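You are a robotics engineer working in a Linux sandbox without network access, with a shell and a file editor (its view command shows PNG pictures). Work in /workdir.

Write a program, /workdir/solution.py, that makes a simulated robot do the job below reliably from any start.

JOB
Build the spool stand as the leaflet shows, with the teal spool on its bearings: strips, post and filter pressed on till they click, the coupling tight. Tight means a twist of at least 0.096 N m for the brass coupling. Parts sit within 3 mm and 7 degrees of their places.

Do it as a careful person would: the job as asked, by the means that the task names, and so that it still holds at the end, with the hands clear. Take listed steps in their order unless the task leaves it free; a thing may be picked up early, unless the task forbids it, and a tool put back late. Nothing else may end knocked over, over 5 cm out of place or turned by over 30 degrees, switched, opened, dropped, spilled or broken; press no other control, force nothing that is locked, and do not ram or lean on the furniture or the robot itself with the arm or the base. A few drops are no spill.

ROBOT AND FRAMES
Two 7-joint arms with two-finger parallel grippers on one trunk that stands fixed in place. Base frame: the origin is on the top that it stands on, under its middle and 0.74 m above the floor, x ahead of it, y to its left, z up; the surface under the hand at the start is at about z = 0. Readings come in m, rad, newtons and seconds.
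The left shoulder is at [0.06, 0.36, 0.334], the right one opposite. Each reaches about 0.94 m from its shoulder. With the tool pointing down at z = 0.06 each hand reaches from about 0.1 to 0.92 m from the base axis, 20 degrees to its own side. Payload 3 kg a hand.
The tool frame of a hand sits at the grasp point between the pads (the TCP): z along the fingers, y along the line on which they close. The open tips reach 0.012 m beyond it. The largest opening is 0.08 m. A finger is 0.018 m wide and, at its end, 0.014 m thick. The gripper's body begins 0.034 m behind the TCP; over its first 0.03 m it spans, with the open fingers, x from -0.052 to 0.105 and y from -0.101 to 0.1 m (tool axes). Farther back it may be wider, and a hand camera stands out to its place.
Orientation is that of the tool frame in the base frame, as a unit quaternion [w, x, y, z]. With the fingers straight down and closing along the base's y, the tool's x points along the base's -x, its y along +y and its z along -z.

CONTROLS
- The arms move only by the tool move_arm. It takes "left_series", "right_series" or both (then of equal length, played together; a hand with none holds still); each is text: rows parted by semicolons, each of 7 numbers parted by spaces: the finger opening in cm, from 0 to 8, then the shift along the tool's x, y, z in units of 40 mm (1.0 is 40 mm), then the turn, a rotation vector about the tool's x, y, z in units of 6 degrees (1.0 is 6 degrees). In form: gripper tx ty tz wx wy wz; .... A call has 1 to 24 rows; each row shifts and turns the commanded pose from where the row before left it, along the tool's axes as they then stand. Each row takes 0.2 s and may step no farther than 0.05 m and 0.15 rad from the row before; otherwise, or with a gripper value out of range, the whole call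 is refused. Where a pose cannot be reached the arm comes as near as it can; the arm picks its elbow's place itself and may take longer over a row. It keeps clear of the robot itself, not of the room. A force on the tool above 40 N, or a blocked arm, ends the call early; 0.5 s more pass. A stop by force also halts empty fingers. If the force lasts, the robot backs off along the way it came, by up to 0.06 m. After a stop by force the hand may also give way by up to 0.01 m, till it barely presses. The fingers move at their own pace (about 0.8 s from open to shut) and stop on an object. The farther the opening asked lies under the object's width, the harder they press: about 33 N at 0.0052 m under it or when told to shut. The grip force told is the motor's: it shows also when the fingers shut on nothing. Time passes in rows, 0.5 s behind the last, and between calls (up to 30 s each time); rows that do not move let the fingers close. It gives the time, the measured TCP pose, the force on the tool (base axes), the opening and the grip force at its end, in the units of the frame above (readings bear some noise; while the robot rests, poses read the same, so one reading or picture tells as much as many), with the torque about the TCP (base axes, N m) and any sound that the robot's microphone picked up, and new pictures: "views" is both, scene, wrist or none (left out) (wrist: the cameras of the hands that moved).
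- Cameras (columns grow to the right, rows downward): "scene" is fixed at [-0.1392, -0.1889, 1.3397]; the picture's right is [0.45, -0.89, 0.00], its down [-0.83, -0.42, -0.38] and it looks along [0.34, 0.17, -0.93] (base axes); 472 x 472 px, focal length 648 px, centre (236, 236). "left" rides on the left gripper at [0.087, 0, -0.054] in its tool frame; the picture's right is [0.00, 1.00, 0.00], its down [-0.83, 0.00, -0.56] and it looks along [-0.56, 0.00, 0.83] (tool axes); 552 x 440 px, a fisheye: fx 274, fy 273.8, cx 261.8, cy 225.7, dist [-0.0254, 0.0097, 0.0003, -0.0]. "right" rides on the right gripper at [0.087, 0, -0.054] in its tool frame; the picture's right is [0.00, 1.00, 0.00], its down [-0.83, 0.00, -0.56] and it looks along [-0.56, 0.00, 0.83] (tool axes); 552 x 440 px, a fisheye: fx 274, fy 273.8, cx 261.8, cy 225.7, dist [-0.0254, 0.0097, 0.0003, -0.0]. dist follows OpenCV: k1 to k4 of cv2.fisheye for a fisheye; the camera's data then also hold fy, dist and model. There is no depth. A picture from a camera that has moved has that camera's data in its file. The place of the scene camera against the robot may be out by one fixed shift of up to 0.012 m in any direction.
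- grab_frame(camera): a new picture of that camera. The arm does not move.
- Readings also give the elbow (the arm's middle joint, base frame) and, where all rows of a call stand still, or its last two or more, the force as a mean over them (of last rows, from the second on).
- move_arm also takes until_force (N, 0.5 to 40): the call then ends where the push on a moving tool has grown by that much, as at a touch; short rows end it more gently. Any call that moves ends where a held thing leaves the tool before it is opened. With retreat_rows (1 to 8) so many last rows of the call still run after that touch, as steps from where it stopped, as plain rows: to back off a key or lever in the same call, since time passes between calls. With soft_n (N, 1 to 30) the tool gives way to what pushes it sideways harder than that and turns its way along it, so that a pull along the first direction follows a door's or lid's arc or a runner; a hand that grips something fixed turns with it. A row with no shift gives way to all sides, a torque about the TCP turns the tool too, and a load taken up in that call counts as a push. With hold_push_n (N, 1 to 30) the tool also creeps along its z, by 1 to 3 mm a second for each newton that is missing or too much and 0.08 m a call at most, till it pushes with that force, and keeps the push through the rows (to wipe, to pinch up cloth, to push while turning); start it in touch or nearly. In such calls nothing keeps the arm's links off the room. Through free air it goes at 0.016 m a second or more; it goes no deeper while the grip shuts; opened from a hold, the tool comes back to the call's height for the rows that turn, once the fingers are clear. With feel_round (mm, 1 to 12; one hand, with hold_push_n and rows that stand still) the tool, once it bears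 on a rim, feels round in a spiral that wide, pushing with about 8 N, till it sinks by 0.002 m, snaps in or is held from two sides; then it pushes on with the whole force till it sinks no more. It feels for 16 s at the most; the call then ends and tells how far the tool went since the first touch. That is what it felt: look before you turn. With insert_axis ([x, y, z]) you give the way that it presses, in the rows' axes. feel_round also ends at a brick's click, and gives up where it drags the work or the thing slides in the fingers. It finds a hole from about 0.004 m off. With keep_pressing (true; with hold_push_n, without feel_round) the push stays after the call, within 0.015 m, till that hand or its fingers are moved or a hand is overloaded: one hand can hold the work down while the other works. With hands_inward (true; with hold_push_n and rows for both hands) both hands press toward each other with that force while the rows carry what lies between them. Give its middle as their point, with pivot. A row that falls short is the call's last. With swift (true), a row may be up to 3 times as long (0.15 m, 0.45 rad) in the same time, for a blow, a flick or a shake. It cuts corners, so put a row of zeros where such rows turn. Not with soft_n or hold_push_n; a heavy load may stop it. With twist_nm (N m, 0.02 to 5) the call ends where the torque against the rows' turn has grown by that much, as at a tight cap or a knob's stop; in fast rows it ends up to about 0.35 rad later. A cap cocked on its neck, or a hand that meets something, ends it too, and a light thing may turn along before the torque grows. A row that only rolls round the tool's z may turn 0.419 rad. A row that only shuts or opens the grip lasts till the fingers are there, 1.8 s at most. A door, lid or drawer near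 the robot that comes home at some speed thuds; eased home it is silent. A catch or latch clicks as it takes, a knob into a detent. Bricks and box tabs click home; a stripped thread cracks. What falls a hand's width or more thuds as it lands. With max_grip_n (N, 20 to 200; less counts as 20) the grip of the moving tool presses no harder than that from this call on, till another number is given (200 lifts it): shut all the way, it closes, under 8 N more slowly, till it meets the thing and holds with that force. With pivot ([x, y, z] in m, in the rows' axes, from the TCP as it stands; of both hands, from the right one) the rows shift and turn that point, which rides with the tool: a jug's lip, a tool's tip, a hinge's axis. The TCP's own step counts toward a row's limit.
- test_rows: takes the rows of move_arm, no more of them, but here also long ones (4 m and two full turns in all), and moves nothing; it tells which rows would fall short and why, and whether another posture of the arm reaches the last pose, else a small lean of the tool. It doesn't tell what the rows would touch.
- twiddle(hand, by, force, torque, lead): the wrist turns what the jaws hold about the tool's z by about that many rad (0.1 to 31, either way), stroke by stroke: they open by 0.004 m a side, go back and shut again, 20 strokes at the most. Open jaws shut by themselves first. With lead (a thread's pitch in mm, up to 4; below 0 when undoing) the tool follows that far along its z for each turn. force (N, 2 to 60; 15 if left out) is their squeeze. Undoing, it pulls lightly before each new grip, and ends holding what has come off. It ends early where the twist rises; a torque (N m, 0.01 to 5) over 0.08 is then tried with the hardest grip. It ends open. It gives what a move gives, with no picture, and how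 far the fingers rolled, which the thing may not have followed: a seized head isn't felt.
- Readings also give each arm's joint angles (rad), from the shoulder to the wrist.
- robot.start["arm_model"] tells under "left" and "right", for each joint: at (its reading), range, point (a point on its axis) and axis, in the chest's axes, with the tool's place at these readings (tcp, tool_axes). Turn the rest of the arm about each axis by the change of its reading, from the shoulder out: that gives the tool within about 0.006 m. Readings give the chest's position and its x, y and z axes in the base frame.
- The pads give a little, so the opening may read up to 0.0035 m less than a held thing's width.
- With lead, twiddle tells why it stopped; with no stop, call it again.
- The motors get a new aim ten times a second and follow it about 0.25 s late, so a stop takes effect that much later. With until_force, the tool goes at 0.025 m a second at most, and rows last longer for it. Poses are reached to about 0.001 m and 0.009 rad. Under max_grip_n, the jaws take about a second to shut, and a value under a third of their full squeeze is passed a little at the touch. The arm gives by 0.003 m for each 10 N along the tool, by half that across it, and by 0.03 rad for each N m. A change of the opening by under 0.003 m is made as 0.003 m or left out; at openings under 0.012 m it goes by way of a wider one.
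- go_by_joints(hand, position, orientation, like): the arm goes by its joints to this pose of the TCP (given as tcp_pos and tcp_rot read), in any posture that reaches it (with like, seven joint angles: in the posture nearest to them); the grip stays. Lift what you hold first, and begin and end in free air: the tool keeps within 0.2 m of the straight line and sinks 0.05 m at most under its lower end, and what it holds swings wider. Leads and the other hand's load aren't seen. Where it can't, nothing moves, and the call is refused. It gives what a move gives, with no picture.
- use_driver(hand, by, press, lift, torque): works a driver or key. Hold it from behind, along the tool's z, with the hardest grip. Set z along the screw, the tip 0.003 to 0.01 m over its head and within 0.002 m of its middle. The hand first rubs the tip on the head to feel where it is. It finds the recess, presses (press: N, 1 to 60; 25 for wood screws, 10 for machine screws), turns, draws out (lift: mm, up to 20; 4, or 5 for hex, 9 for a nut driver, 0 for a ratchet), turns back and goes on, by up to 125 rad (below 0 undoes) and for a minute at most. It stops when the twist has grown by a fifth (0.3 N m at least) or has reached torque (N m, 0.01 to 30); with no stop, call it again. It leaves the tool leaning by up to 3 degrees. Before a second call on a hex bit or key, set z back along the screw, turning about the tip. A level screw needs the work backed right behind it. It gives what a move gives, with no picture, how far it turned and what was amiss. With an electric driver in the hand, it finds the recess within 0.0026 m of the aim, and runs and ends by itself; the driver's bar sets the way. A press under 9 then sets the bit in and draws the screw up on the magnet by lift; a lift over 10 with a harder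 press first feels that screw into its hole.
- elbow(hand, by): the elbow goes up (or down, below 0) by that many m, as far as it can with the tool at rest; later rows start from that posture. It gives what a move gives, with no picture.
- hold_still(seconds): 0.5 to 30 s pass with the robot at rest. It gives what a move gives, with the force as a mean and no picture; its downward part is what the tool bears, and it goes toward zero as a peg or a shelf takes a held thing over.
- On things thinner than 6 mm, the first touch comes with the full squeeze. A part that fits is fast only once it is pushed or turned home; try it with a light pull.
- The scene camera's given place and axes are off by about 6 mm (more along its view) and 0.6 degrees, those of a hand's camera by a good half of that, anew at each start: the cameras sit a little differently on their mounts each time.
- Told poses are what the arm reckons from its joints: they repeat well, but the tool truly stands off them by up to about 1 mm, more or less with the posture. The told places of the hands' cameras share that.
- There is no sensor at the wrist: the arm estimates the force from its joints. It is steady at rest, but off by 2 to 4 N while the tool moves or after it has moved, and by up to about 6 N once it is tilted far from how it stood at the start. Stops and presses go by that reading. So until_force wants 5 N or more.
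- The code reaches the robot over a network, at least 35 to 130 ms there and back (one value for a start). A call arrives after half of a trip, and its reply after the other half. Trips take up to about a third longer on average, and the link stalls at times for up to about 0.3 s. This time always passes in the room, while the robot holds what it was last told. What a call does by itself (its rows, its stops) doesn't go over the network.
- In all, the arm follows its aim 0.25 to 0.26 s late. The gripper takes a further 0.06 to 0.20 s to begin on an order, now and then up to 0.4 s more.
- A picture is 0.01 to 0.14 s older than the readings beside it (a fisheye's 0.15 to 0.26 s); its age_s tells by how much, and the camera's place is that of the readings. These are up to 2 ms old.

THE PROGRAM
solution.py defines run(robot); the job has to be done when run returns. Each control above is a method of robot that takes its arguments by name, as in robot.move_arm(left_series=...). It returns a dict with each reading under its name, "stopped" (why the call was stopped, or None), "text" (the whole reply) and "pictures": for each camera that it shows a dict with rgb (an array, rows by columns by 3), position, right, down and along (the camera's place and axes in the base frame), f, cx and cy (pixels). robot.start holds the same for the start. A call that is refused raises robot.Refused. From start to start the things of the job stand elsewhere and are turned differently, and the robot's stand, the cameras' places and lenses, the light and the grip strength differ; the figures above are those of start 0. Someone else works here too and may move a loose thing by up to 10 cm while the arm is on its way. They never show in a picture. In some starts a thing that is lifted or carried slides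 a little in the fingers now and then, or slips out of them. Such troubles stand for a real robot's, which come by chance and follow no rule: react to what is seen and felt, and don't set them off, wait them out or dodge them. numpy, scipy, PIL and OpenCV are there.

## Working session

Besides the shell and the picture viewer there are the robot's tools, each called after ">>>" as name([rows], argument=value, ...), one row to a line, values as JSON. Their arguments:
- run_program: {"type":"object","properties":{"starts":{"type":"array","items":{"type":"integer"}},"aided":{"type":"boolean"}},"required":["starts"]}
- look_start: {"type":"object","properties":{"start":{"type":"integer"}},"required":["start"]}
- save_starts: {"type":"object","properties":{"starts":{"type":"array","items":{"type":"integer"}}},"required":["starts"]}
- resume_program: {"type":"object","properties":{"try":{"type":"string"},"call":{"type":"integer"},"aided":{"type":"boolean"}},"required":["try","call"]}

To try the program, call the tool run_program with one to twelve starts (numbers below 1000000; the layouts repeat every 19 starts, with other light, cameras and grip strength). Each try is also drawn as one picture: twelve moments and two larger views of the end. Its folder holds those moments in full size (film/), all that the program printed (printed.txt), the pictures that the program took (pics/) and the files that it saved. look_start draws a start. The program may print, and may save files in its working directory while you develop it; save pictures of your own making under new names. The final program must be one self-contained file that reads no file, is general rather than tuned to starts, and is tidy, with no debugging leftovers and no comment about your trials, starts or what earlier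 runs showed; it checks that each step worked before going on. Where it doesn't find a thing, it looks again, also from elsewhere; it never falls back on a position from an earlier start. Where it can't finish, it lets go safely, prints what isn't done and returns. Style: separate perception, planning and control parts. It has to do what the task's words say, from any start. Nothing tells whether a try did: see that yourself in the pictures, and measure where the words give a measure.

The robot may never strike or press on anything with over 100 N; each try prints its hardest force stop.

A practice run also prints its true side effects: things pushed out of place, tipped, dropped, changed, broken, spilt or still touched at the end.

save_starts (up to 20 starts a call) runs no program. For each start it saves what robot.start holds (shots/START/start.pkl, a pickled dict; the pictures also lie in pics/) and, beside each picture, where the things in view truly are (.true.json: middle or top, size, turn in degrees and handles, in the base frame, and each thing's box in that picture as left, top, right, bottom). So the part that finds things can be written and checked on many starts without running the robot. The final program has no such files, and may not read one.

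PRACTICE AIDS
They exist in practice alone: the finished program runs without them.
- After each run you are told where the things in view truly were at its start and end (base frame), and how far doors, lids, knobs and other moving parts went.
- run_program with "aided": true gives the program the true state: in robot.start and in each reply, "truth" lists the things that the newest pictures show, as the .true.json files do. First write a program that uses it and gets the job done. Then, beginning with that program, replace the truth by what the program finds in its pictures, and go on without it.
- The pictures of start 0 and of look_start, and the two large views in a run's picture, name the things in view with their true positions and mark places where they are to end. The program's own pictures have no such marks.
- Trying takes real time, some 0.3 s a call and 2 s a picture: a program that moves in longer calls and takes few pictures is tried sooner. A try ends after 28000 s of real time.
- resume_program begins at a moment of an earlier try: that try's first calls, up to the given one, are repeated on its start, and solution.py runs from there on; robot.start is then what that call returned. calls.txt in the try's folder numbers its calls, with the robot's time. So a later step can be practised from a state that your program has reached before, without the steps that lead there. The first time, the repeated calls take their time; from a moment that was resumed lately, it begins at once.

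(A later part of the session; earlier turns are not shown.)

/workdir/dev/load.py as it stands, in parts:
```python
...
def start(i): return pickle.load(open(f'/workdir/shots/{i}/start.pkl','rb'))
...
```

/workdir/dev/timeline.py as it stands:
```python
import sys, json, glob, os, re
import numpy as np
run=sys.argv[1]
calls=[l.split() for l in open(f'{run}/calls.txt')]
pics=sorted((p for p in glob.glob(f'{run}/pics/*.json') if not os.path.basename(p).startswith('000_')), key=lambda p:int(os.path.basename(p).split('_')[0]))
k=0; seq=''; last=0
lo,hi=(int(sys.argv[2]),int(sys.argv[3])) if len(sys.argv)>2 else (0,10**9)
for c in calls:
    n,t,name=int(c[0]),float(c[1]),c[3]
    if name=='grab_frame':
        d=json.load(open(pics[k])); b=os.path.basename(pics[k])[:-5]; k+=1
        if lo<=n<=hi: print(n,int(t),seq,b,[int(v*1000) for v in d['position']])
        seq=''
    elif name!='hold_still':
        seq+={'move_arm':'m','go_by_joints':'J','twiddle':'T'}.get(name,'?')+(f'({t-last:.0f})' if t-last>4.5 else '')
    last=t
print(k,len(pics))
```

View /tmp/e1.png

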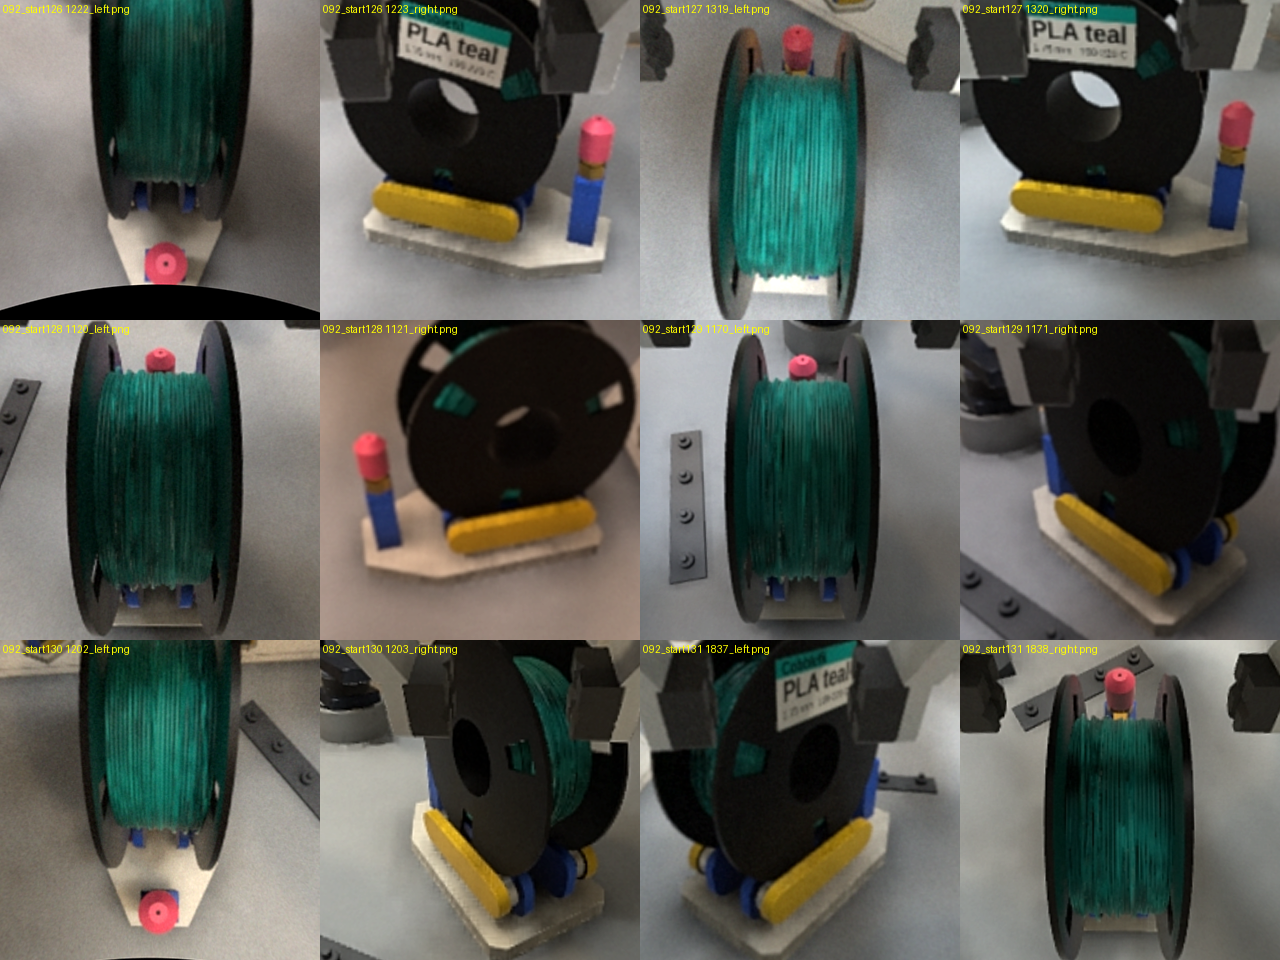

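View /tmp/e2.png

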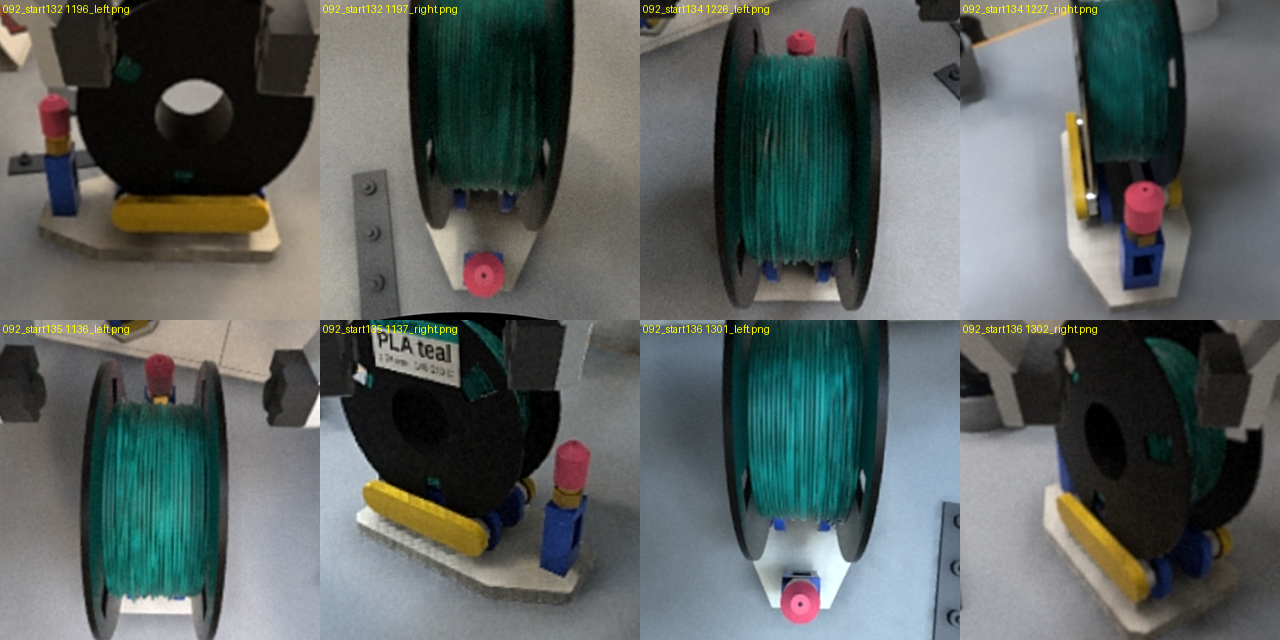

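```bash
cd /workdir; python3 dev/timeline.py runs/092_start131 | cut -c1-70 | awk 'NR>20' | awk '{printf "%s | ", $0} NR%2==0 {print ""}' | cut -c1-170 | head -170; grep -n "def plan_drag" -A60 dev/src/50_plans.py
```

```text
114 216 JJJm 135_left [392, 365, 258] | 118 240 J(22)m 140_left [466, 349, 194] | 
122 244 Jm 144_left [366, 526, 219] | 127 252 JJm 150_left [257, 348, 169] | 
138 273 m(7)mJJJJJmm 162_right [240, 201, 102] | 141 275 m 165_right [240, 200, 61] | 
147 282 mmmm 172_right [239, 199, 101] | 159 299 mJJJmmmmmm 185_right [167, 99, 101] | 
165 308 mJJm 191_left [249, 497, 109] | 168 310 m 194_left [248, 497, 69] | 
174 317 mmmm 201_left [249, 498, 109] | 187 338 mJJmmJJJJmm 215_left [272, 559, 158] | 
188 338  216_right [464, 378, 141] | 191 340 m 219_left [272, 560, 158] | 
192 340  220_right [452, 401, 134] | 199 348 mmmmm 228_left [272, 593, 202] | 
200 349  229_right [440, 427, 125] | 212 370 J(5)JJJJJmJJJ 242_left [478, 600, 144] | 
213 370  243_right [419, 393, 196] | 216 373 m 246_left [478, 600, 144] | 
217 373  247_right [419, 393, 150] | 228 385 mmmmmmmmm 258_left [478, 600, 144] | 
229 385  259_right [419, 392, 181] | 240 404 mmJJJJJmm 271_left [192, 497, 177] | 
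243 407 m 274_left [191, 497, 136] | 249 414 mmmm 281_left [191, 498, 177] | 
260 430 mJJmmmmmm 292_left [458, 226, 177] | 267 440 mJJmm 300_left [504, 320, 109] | 
270 443 m 303_left [504, 320, 69] | 276 449 mmmm 309_left [505, 319, 108] | 
286 465 mmJmJJmm 320_left [308, 434, 78] | 287 465  321_right [224, 279, 260] | 
290 467 m 324_left [308, 434, 78] | 291 467  325_right [222, 298, 240] | 
298 475 mmmmm 332_left [338, 479, 92] | 299 475  333_right [221, 320, 220] | 
314 499 mJJJJJJJJmJJm 349_left [580, 513, 220] | 315 499  350_right [449, 367, 173] | 
318 502 m 353_left [580, 513, 220] | 319 502  354_right [448, 368, 128] | 
330 514 mmmmmmmmm 366_left [580, 512, 220] | 331 514  367_right [449, 368, 159] | 
345 536 mmJJJJJJJJmm 382_right [142, 205, 142] | 348 538 m 385_right [142, 205, 102] | 
354 545 mmmm 391_right [141, 205, 142] | 367 566 mmJJJJJmJmm 405_left [258, 644, 222] | 
368 566  406_right [356, 453, 163] | 371 568 m 409_left [247, 626, 205] | 
372 568  410_right [356, 453, 163] | 379 576 mmmmm 417_left [238, 607, 187] | 
380 576  418_right [374, 404, 177] | 400 607 JJJJJJJJJJJJmJJJJm 440_left [269, 490, 110] | 
401 607  441_right [435, 262, 199] | 404 610 m 444_left [269, 489, 90] | 
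405 610  445_right [435, 262, 198] | 408 613 m 448_left [269, 491, 61] | 
409 613  449_right [435, 262, 198] | 417 621 mmmmmm 457_left [272, 480, 61] | 
418 621  458_right [435, 262, 199] | 421 624 m 462_left [274, 470, 62] | 
422 624  463_right [435, 262, 198] | 427 629 mmm 468_left [274, 469, 117] | 
428 630  469_right [435, 262, 199] | 438 646 mJJJJJmm 479_right [398, 307, 105] | 
441 648 m 482_right [399, 307, 65] | 447 655 mmmm 488_right [399, 307, 105] | 
458 672 mJJJmJJmm 500_left [396, 407, 171] | 459 672  501_right [495, 236, 227] | 
462 675 m 504_left [393, 382, 163] | 463 675  505_right [495, 236, 227] | 
470 683 mmmmm 512_left [388, 357, 155] | 471 683  513_right [518, 196, 257] | 
482 702 JJJJmJJJm 525_left [352, 523, 96] | 483 702  526_right [362, 202, 235] | 
486 705 m 529_left [353, 522, 74] | 487 705  530_right [362, 202, 235] | 
490 708 m 533_left [352, 523, 43] | 491 708  534_right [362, 202, 235] | 
499 715 mmmmmm 542_left [355, 512, 43] | 500 716  543_right [362, 202, 235] | 
503 719 m 546_left [359, 503, 43] | 504 719  547_right [362, 202, 235] | 
509 724 mmm 552_left [358, 503, 98] | 510 724  553_right [362, 202, 235] | 
521 743 mmJJJJJmm 565_right [273, 300, 142] | 524 745 m 568_right [274, 300, 102] | 
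530 752 mmmm 574_right [274, 300, 142] | 543 769 mmJJJJJmJmm 588_left [380, 547, 129] | 
544 769  589_right [457, 341, 187] | 547 772 m 592_left [371, 523, 122] | 
548 772  593_right [457, 340, 187] | 555 780 mmmmm 600_left [362, 497, 117] | 
556 780  601_right [464, 299, 222] | 566 797 JJJJJJJm 611_left [453, 225, 94] | 
567 798  612_right [230, 36, 205] | 570 800 m 615_left [450, 223, 77] | 
571 800  616_right [230, 36, 205] | 574 803 m 619_left [452, 221, 46] | 
575 803  620_right [230, 36, 205] | 583 811 mmmmmm 629_left [447, 231, 46] | 
584 811  630_right [230, 36, 205] | 587 815 m 633_left [444, 241, 47] | 
588 815  634_right [230, 36, 205] | 593 820 mmm 639_left [444, 242, 102] | 
594 820  640_right [230, 36, 205] | 604 837 mJJJJJJm 650_left [273, 311, 104] | 
607 839 m 653_left [273, 311, 64] | 613 846 mmmm 659_left [273, 311, 104] | 
624 861 mJJJJmJmm 671_left [398, 297, 289] | 625 861  672_right [419, 101, 247] | 
628 863 m 675_left [398, 297, 289] | 629 864  676_right [410, 120, 231] | 
636 872 mmmmm 683_left [412, 345, 312] | 637 872  684_right [403, 141, 214] | 
646 886 JJJmJJm 693_left [474, 450, 235] | 647 886  694_right [369, 204, 115] | 
650 889 m 697_left [474, 450, 235] | 651 889  698_right [366, 194, 89] | 
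654 892 m 701_left [474, 450, 235] | 655 892  702_right [366, 194, 57] | 
663 900 mmmmmm 711_left [474, 450, 235] | 664 900  712_right [363, 205, 58] | 
667 903 m 715_left [474, 450, 235] | 668 903  716_right [359, 214, 59] | 
673 909 mmm 721_left [474, 450, 235] | 674 909  722_right [358, 214, 115] | 
684 924 mJJJJJJm 732_left [407, 177, 161] | 690 934 JJJm 738_left [218, 246, 221] | 
697 944 JJJJm 745_left [220, 56, 227] | 704 954 JJJJm 753_left [319, 352, 185] | 
709 962 JJm 758_left [443, 386, 143] | 715 971 JJJJ 764_left [373, 280, 168] | 
728 1008 m(17)J(5)JJJJJJJmm 778_right [372, 362, 144] | 731 1010 m 781_right [373, 360, 104] | 
738 1018 mmmmm 788_right [373, 361, 142] | 749 1037 mJJJJJJJm 799_left [321, 361, 185] | 
754 1046 JJm 804_left [442, 311, 143] | 760 1054 JJJm 811_left [314, 236, 143] | 
768 1094 m(31)mJJmm 819_left [424, 572, 159] | 771 1096 m 822_left [424, 573, 120] | 
777 1103 mmmm 828_left [424, 572, 160] | 789 1119 mJJJmmmmmm 841_left [140, 94, 160] | 
798 1134 mmJJJmm 850_right [217, 289, 143] | 801 1136 m 853_right [217, 290, 104] | 
808 1145 mmmmm 860_right [252, 261, 144] | 815 1154 mJJJm 867_left [326, 352, 185] | 
820 1163 JJm 872_left [448, 382, 143] | 826 1171 JJJm 879_left [353, 266, 168] | 
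835 1207 m(25)mJJJmm 888_left [410, 515, 162] | 838 1209 m 891_left [409, 515, 121] | 
845 1219 mmmmm 898_left [388, 613, 160] | 856 1234 mmJJJJJmm 910_right [228, 281, 145] | 
859 1237 m 913_right [227, 281, 104] | 866 1246 mmmmm 920_right [322, 255, 144] | 
875 1260 mJJJJJm 929_left [265, 346, 222] | 880 1268 JJm 934_left [454, 385, 144] | 
886 1276 JJJm 940_left [364, 232, 144] | 899 1322 m(26)mJJJJJJJmm 954_right [408, 401, 145] | 
902 1324 m 957_right [408, 400, 104] | 909 1333 mmmmm 964_right [364, 390, 142] | 
920 1354 m(5)mJJJJJmm 975_left [390, 477, 110] | 923 1356 m 978_left [389, 476, 70] | 
929 1363 mmmm 984_left [388, 477, 110] | 943 1387 mmJJJmJJJJmm 999_left [420, 163, 209] | 
944 1387  1000_right [151, 154, 317] | 947 1390 m 1003_left [420, 163, 209] | 
948 1390  1004_right [164, 170, 299] | 955 1398 mmmmm 1011_left [457, 184, 243] | 
956 1398  1012_right [177, 187, 281] | 970 1426 mJ(8)JJJJJJmJJm 1026_left [501, 520, 155] | 
971 1426  1027_right [226, 294, 137] | 974 1429 m 1030_left [501, 520, 155] | 
975 1429  1031_right [227, 294, 101] | 980 1434 mJm 1036_left [425, 525, 105] | 
981 1434  1037_right [229, 292, 80] | 993 1451 mmmmmmmm(6)mm 1050_left [415, 514, 64] | 
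994 1452  1051_right [236, 288, 93] | 1019 1490 mmmmmmm(6)mmmmmmmmmmJJJJmm 1076_right [113, 95, 131] | 
1022 1492 m 1079_right [113, 94, 91] | 1028 1499 mmmm 1085_right [113, 94, 131] | 
1041 1520 mmJJJJmJJmm 1098_left [572, 311, 319] | 1042 1520  1099_right [472, 237, 282] | 
1045 1523 m 1102_left [564, 289, 305] | 1046 1523  1103_right [472, 236, 282] | 
1053 1531 mmmmm 1111_left [555, 268, 289] | 1054 1531  1112_right [434, 224, 319] | 
1069 1557 mJ(5)JJJJJmJJJJm 1127_left [477, 476, 137] | 1070 1558  1128_right [242, 217, 70] | 
1073 1560 m 1131_left [476, 475, 102] | 1074 1560  1132_right [242, 217, 70] | 
1081 1568 mJJJm 1139_left [474, 477, 82] | 1082 1568  1140_right [292, 233, 104] | 
1094 1585 mmmmmmmm(6)mm 1152_left [469, 480, 95] | 1095 1586  1153_right [295, 248, 62] | 
1119 1624 mmmmmmm(6)mmmmmmmmmJJJJmm 1178_left [505, 788, 133] | 1122 1626 m 1181_left [504, 787, 92] | 
1128 1633 mmmm 1187_left [503, 787, 133] | 1132 1646 J(10)m 1191_left [512, 790, 156] | 
1136 1651 Jm 1195_left [420, 648, 146] | 1142 1661 JJJm 1201_left [588, 637, 171] | 
1150 1674 mJJJJm 1209_right [236, 360, 153] | 1159 1686 mJJJJJm 1218_right [360, 246, 143] | 
1167 1698 mJJJJm 1227_right [413, 386, 168] | 1181 1720 mJJJJJmmmmmm 1241_left [503, 787, 133] | 
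1187 1728 mJmm 1247_left [505, 787, 133] | 1190 1730 m 1250_left [504, 787, 93] | 
1196 1737 mmmm 1256_left [505, 787, 134] | 1200 1749 J(9)m 1260_left [547, 788, 156] | 
1204 1755 Jm 1264_left [420, 646, 146] | 1210 1764 JJJm 1270_left [588, 636, 172] | 
1219 1779 mJJJJJm 1279_right [440, 394, 153] | 1227 1789 JJJJJm 1288_right [362, 244, 144] | 
1233 1802 J(7)JJm 1294_right [226, 359, 144] | 1251 1860 m(32)JJJJJJJJJmmmmmm 1312_left [397, 634, 133] | 
1257 1867 mJmm 1318_left [396, 635, 133] | 1260 1869 m 1321_left [396, 634, 93] | 
1266 1876 mmmm 1328_left [396, 634, 133] | 1270 1893 J(14)m 1332_left [445, 749, 156] | 
1275 1900 JJm 1337_left [510, 583, 172] | 1280 1906 JJm 1342_left [569, 685, 171] | 
1290 1924 mJJJJJJm 1352_right [422, 292, 153] | 1298 1937 mJJJJm 1360_right [400, 459, 144] | 
1304 1948 JJJm 1366_right [270, 386, 169] | 1318 1969 mJJJJJmmmmmm 1380_left [397, 634, 133] | 
1326 1982 mJJJmm 1389_left [572, 677, 161] | 1329 1984 m 1392_left [572, 676, 122] | 
1335 1991 mmmm 1398_left [572, 678, 161] | 1349 2012 mJJJJJmmmmmm 1412_left [135, 130, 161] | 
1365 2035 mJJJJJJmmJJJJm 1431_left [186, 96, 188] | 1371 2046 JJJm 1437_left [291, 15, 146] | 
1377 2055 JJJJ 1443_left [164, 24, 171] | 1384 2067 JJJJJ 1450_left [419, 292, 153] | 
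1390 2077 JJJm 1456_left [268, 333, 169] | 1395 2085 JJJ 1462_left [429, 434, 143] | 
1405 2102 mJJJJJJm 1472_left [98, 154, 88] | 1408 2104 m 1475_left [99, 154, 49] | 
1414 2111 mmmm 1481_left [98, 154, 88] | 1435 2164 mJ(26)JJJJJJJJJJJJmJJmm 1503_left [301, 384, 220] | 
1436 2164  1504_right [306, 163, 395] | 1439 2166 m 1507_left [301, 384, 220] | 
1440 2166  1508_right [316, 178, 375] | 1447 2175 mmmmm 1515_left [322, 433, 236] | 
1448 2175  1516_right [327, 195, 354] | 1461 2194 JJJJJJmJJJm 1530_left [348, 576, 322] | 
1462 2194  1531_right [244, 332, 208] | 1465 2197 m 1534_left [348, 576, 322] | 
1466 2197  1535_right [245, 332, 165] | 1478 2212 mmmmmmmmmm 1547_left [348, 576, 322] | 
1479 2212  1548_right [244, 333, 198] | 1492 2234 mmJJJJJJJJm 1561_left [307, 181, 160] | 
1495 2236 m 1564_left [306, 183, 121] | 1501 2243 mmmm 1570_left [306, 183, 160] | 
1512 2257 JJJJmmmmm 1581_left [285, 107, 161] | 1519 2268 mJJJm 1588_left [196, 8, 101] | 
1522 2270 m 1591_left [195, 9, 61] | 1528 2277 mmmm 1597_left [195, 10, 102] | 
1544 2313 mJ(6)JJJJJJmJJJmm 1614_left [397, 370, 95] | 1545 2313  1615_right [408, 226, 302] | 
1548 2315 m 1618_left [397, 370, 95] | 1549 2315  1619_right [417, 235, 277] | 
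1556 2323 mmmmm 1626_left [415, 422, 102] | 1557 2324  1627_right [423, 246, 253] | 
1569 2342 mJJJJJmJJm 1639_left [478, 516, 89] | 1570 2342  1640_right [304, 383, 194] | 
1574 2346 Jm 1644_left [476, 513, 57] | 1575 2347  1645_right [304, 383, 194] | 
1581 2359 mmm(6)m 1651_left [458, 490, 23] | 1582 2359  1652_right [306, 382, 166] | 
1633 2559 mmmmmmmmT(6)mT(7)mT(7)mT(7)mT(7)mT(7)mT(7)mT(7)mT(7)mT(7)mT( | 1634 2559  1705_right [327, 380, 188] | 
1646 2576 mmmJJJJJmm 1718_left [136, 818, 102] | 1649 2579 m 1721_left [139, 815, 62] | 
1655 2585 mmmm 1727_left [139, 816, 102] | 1665 2599 mmJmJJmm 1737_left [450, 424, 124] | 
1666 2599  1738_right [487, 225, 277] | 1669 2601 m 1741_left [450, 424, 124] | 
1670 2602  1742_right [490, 241, 256] | 1677 2610 mmmmm 1749_left [468, 471, 145] | 
1678 2610  1750_right [495, 259, 235] | 1691 2631 JJJJJJJmJJm 1763_left [607, 297, 242] | 
1692 2631  1764_right [349, 369, 210] | 1695 2639 m(8) 1767_left [607, 297, 242] | 
1696 2640  1768_right [349, 368, 188] | 1705 2654 m(8)mmmmmm 1777_left [607, 297, 242] | 
1706 2654  1778_right [349, 368, 188] | 1718 2675 m(7)mmmmmmmmm 1790_left [607, 297, 242] | 
1719 2675  1791_right [349, 368, 223] | 1728 2695 m(7)JJJJmm 1800_right [330, 124, 289] | 
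1731 2697 m 1804_right [329, 124, 249] | 1737 2705 mmmm 1810_right [329, 124, 288] | 
1748 2724 JJJJJmJJm 1821_left [312, 632, 231] | 1749 2724  1822_right [391, 432, 310] | 
1752 2727 m 1825_left [312, 632, 231] | 1753 2727  1826_right [389, 434, 280] | 
1764 2740 mmmmmmmmm 1837_left [312, 632, 231] | 1765 2740  1838_right [388, 431, 311] | 
316 316 | 
386:def plan_drag(cell, kinematics, wanted=8):
387-    """If the base is badly placed for the work, where to drag it: (pick, pose, the parts in the way), or None."""
388-    def unease(pose):
389-        return sum(max(cost - AT_EASE, 0) + 0.2 * cost for cost in rehearse(cell, kinematics, pose))
390-
391-    @functools.cache
392-    def in_the_way(index):
393-        """The loose parts that the base meets on its way to that goal; None if it meets anything else."""
394-        if BASE.boxes.moved(goals[index]).gaps(fixed).min() < 0.015:
395-            return None
396-        way = swept(BASE, start, goals[index])
397-        return [part for part in loose if way.gaps(part.boxes()).min() < 5 * MM] if way.gaps(fixed).min() > 3 * MM else None
398-
399-    base, start, loose, riders = cell.base, cell.base.pose(), cell.movables(), list(cell.fitted.values())
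400-    fixed = cell.obstacles([base, *loose, *riders], Boxes())
401-    grid = itertools.product(np.arange(0.26, 0.47, 0.02), np.arange(-0.04, max(start[1, 3] + 0.05, 0.2), 0.02), np.arange(-90, 91, 15))
402-    goals = [shift(x, y) @ turn(z=yaw * DEG + yaw_of(start)) for x, y, yaw in grid]
403-    efforts = np.array([np.dot(apart(start, goal), (3, 0.3)) for goal in goals])
404-    order = np.argsort(efforts + [8 * np.linalg.norm(goal[:2, 3] - WORKPLACE) for goal in goals])
405-    best, plan, tried = unease(start), None, []
406-    for allowed in (0, 1, 2, 3):
407-        for index in order:
408-            if best < AT_EASE + 1.5 * allowed or len(tried) >= wanted * (allowed + 1):
409-                break
410-            goal, parts = goals[index], in_the_way(index)
411-            if parts is None or len(parts) != allowed or any(np.dot(apart(goal, other), (1, 0.07)) < 0.03 for other in tried):
412-                continue
413-            pick = plan_slide(kinematics, cell.obstacles([base, *parts, *riders]), base, goal, riders)
414-            if pick:
415-                tried.append(goal)
416-                cost = unease(goal) + efforts[index] + 0.2 * pick.cost + 1.5 * allowed + (not pick.grasp.width)
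417-                if cost < best:
418-                    best, plan = cost, (pick, goal, parts)
419-    return plan
420-
421-
422-def stages(cell, base_pose):
423-    """For each step that is still to do, the stand as it will be by then with the base at that pose, and the step's seat."""
424-    model = cell.with_parts([Part(KINDS["base"], base_pose)] + cell.lying("spool"))
425-    for step in STEPS:
426-        seat = seat_of(model, step)
427-        if step not in cell.done:
428-            yield model, seat
429-        model = model.with_parts(model.parts + [Part(KINDS[seat.name], UPRIGHT)])
430-        model.seat(model.parts[-1], seat)
431-
432-
433-def rehearse(cell, kinematics, base_pose):
434-    """For the steps that are still to do, what the easiest fitting would cost with the base at that pose."""
435-    for model, seat in stages(cell, base_pose):
436-        yield min((fitting.cost for fitting in all_fittings(model, kinematics, seat)), default=50)
437-
438-
```

View /workdir/runs/092_start131/film.png

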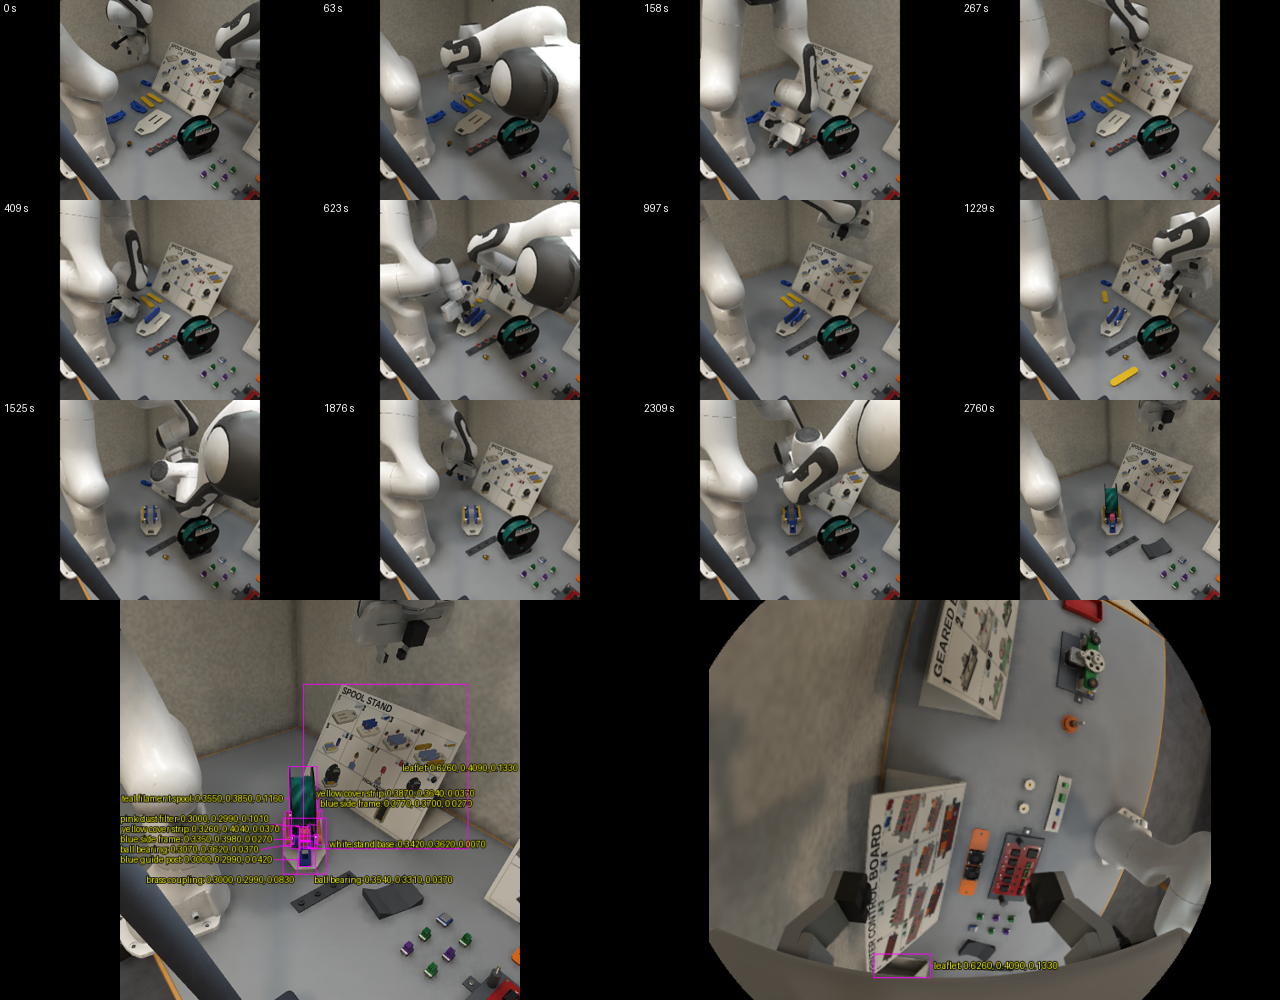

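```bash
cd /workdir; cat > solution.py <<'EOF'
def run(robot):
    print("\n".join(l for l in robot.start.get("text").split("\n") if not l.startswith(("chest", "left"))))
EOF
sed -n '731,738p;801,808p;859,866p;902,909p' runs/092_start131/calls.txt | tr '\n' '|'
```

```text
731 1010.4 s grab_frame|732 1012.2 s move_arm|733 1013.8 s move_arm|734 1014.9 s move_arm|735 1016.3 s move_arm|736 1017.4 s move_arm|737 1018.5 s hold_still|738 1018.6 s grab_frame|801 1136.6 s grab_frame|802 1138.6 s move_arm|803 1140.7 s move_arm|804 1141.7 s move_arm|805 1143.1 s move_arm|806 1144.1 s move_arm|807 1145.2 s hold_still|808 1145.3 s grab_frame|859 1237.1 s grab_frame|860 1239.0 s move_arm|861 1242.0 s move_arm|862 1243.1 s move_arm|863 1244.5 s move_arm|864 1245.5 s move_arm|865 1246.6 s hold_still|866 1246.7 s grab_frame|902 1324.2 s grab_frame|903 1326.1 s move_arm|904 1328.5 s move_arm|905 1329.5 s move_arm|906 1330.9 s move_arm|907 1332.0 s move_arm|908 1333.0 s hold_still|909 1333.1 s grab_frame|
```

>>> resume_program(try="092_start131", call=861)

```text
start 131: the program ran to its end; ended at 1240 s after 0 calls; force stops 1, the hardest at 40 N; side effects: rs base is still touched; picture: runs/093_start131/film.png
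truly, at the start (base frame, m): white stand base middle [0.336, 0.353, 0.007], turned 102.0 degrees; blue side frame middle [0.217, 0.5, 0.012], turned 6.0 degrees; blue side frame middle [0.352, 0.504, 0.012], turned -86.0 degrees; ball bearing middle [0.227, 0.215, 0.015], turned -92.0 degrees; ball bearing middle [0.269, 0.214, 0.015], turned -92.0 degrees; ball bearing middle [0.311, 0.213, 0.015], turned -92.0 degrees; ball bearing middle [0.353, 0.211, 0.015], turned -92.0 degrees; teal filament spool middle [0.386, 0.109, 0.084], turned -15.0 degrees; yellow cover strip middle [0.421, 0.514, 0.005], turned -94.0 degrees; yellow cover strip middle [0.477, 0.52, 0.005], turned -85.0 degrees; blue guide post middle [0.529, 0.686, 0.01], turned -166.0 degrees; brass coupling middle [0.176, 0.301, 0.009], turned -136.0 degrees; pink dust filter middle [0.17, 0.702, 0.011], turned -75.0 degrees; blue radio module middle [0.425, 0.005, 0.007], turned -90.0 degrees; green motor driver middle [0.415, -0.05, 0.011], turned -90.0 degrees; grey spool chock middle [0.386, 0.109, 0.011], turned -105.0 degrees
truly, at the end (base frame, m): white stand base middle [0.4, 0.38, 0.007], turned 162.0 degrees; blue side frame middle [0.432, 0.397, 0.027], turned 72.0 degrees; blue side frame middle [0.384, 0.413, 0.027], turned -108.0 degrees; ball bearing middle [0.367, 0.371, 0.037], turned 95.0 degrees; ball bearing middle [0.449, 0.439, 0.037], turned 72.0 degrees; ball bearing middle [0.42, 0.353, 0.037], turned 71.0 degrees; ball bearing middle [0.395, 0.457, 0.037], turned -107.0 degrees; teal filament spool middle [0.386, 0.109, 0.084], turned -15.0 degrees; yellow cover strip middle [0.2, 0.091, 0.005], turned -4.0 degrees; yellow cover strip middle [0.441, 0.565, 0.005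], turned -121.0 degrees; blue guide post middle [0.529, 0.686, 0.01], turned -166.0 degrees; brass coupling middle [0.256, 0.152, 0.009], turned -150.0 degrees; pink dust filter middle [0.17, 0.702, 0.011], turned -75.0 degrees; grey bearing holder middle [0.29, 0.213, 0.008], turned -92.0 degrees; grey spool chock middle [0.386, 0.109, 0.011], turned -105.0 degrees; leaflet middle [0.626, 0.409, 0.133], turned -89.0 degrees
clock: 1240.4
right_tcp_pos: [0.3871, 0.3344, 0.0261]
right_tcp_rot: [0.0, -0.6, 0.8, 0.0]
right_wrist_force: [-2.4, -1.6, 9.8]
right_ft_torque: [0.03, -0.21, -0.18]
right_gripper_width: 0.0558
right_grasp_force: 0.0
right_joint angles: [0.66, 1.36, 0.892, 1.018, -0.99, 1.147, 0.183]
right_elbow: [0.2731, -0.1131, 0.35]
right joints allow a turn about the tool's z of: [1.92, -3.84]
stops so far: 1, the hardest at 40 N
```

```bash
cd /workdir; cp dev/final_v3.py solution.py; md5sum solution.py
```

```text
5e3b2a770000aa510ef11dbab63c00ab  solution.py
```

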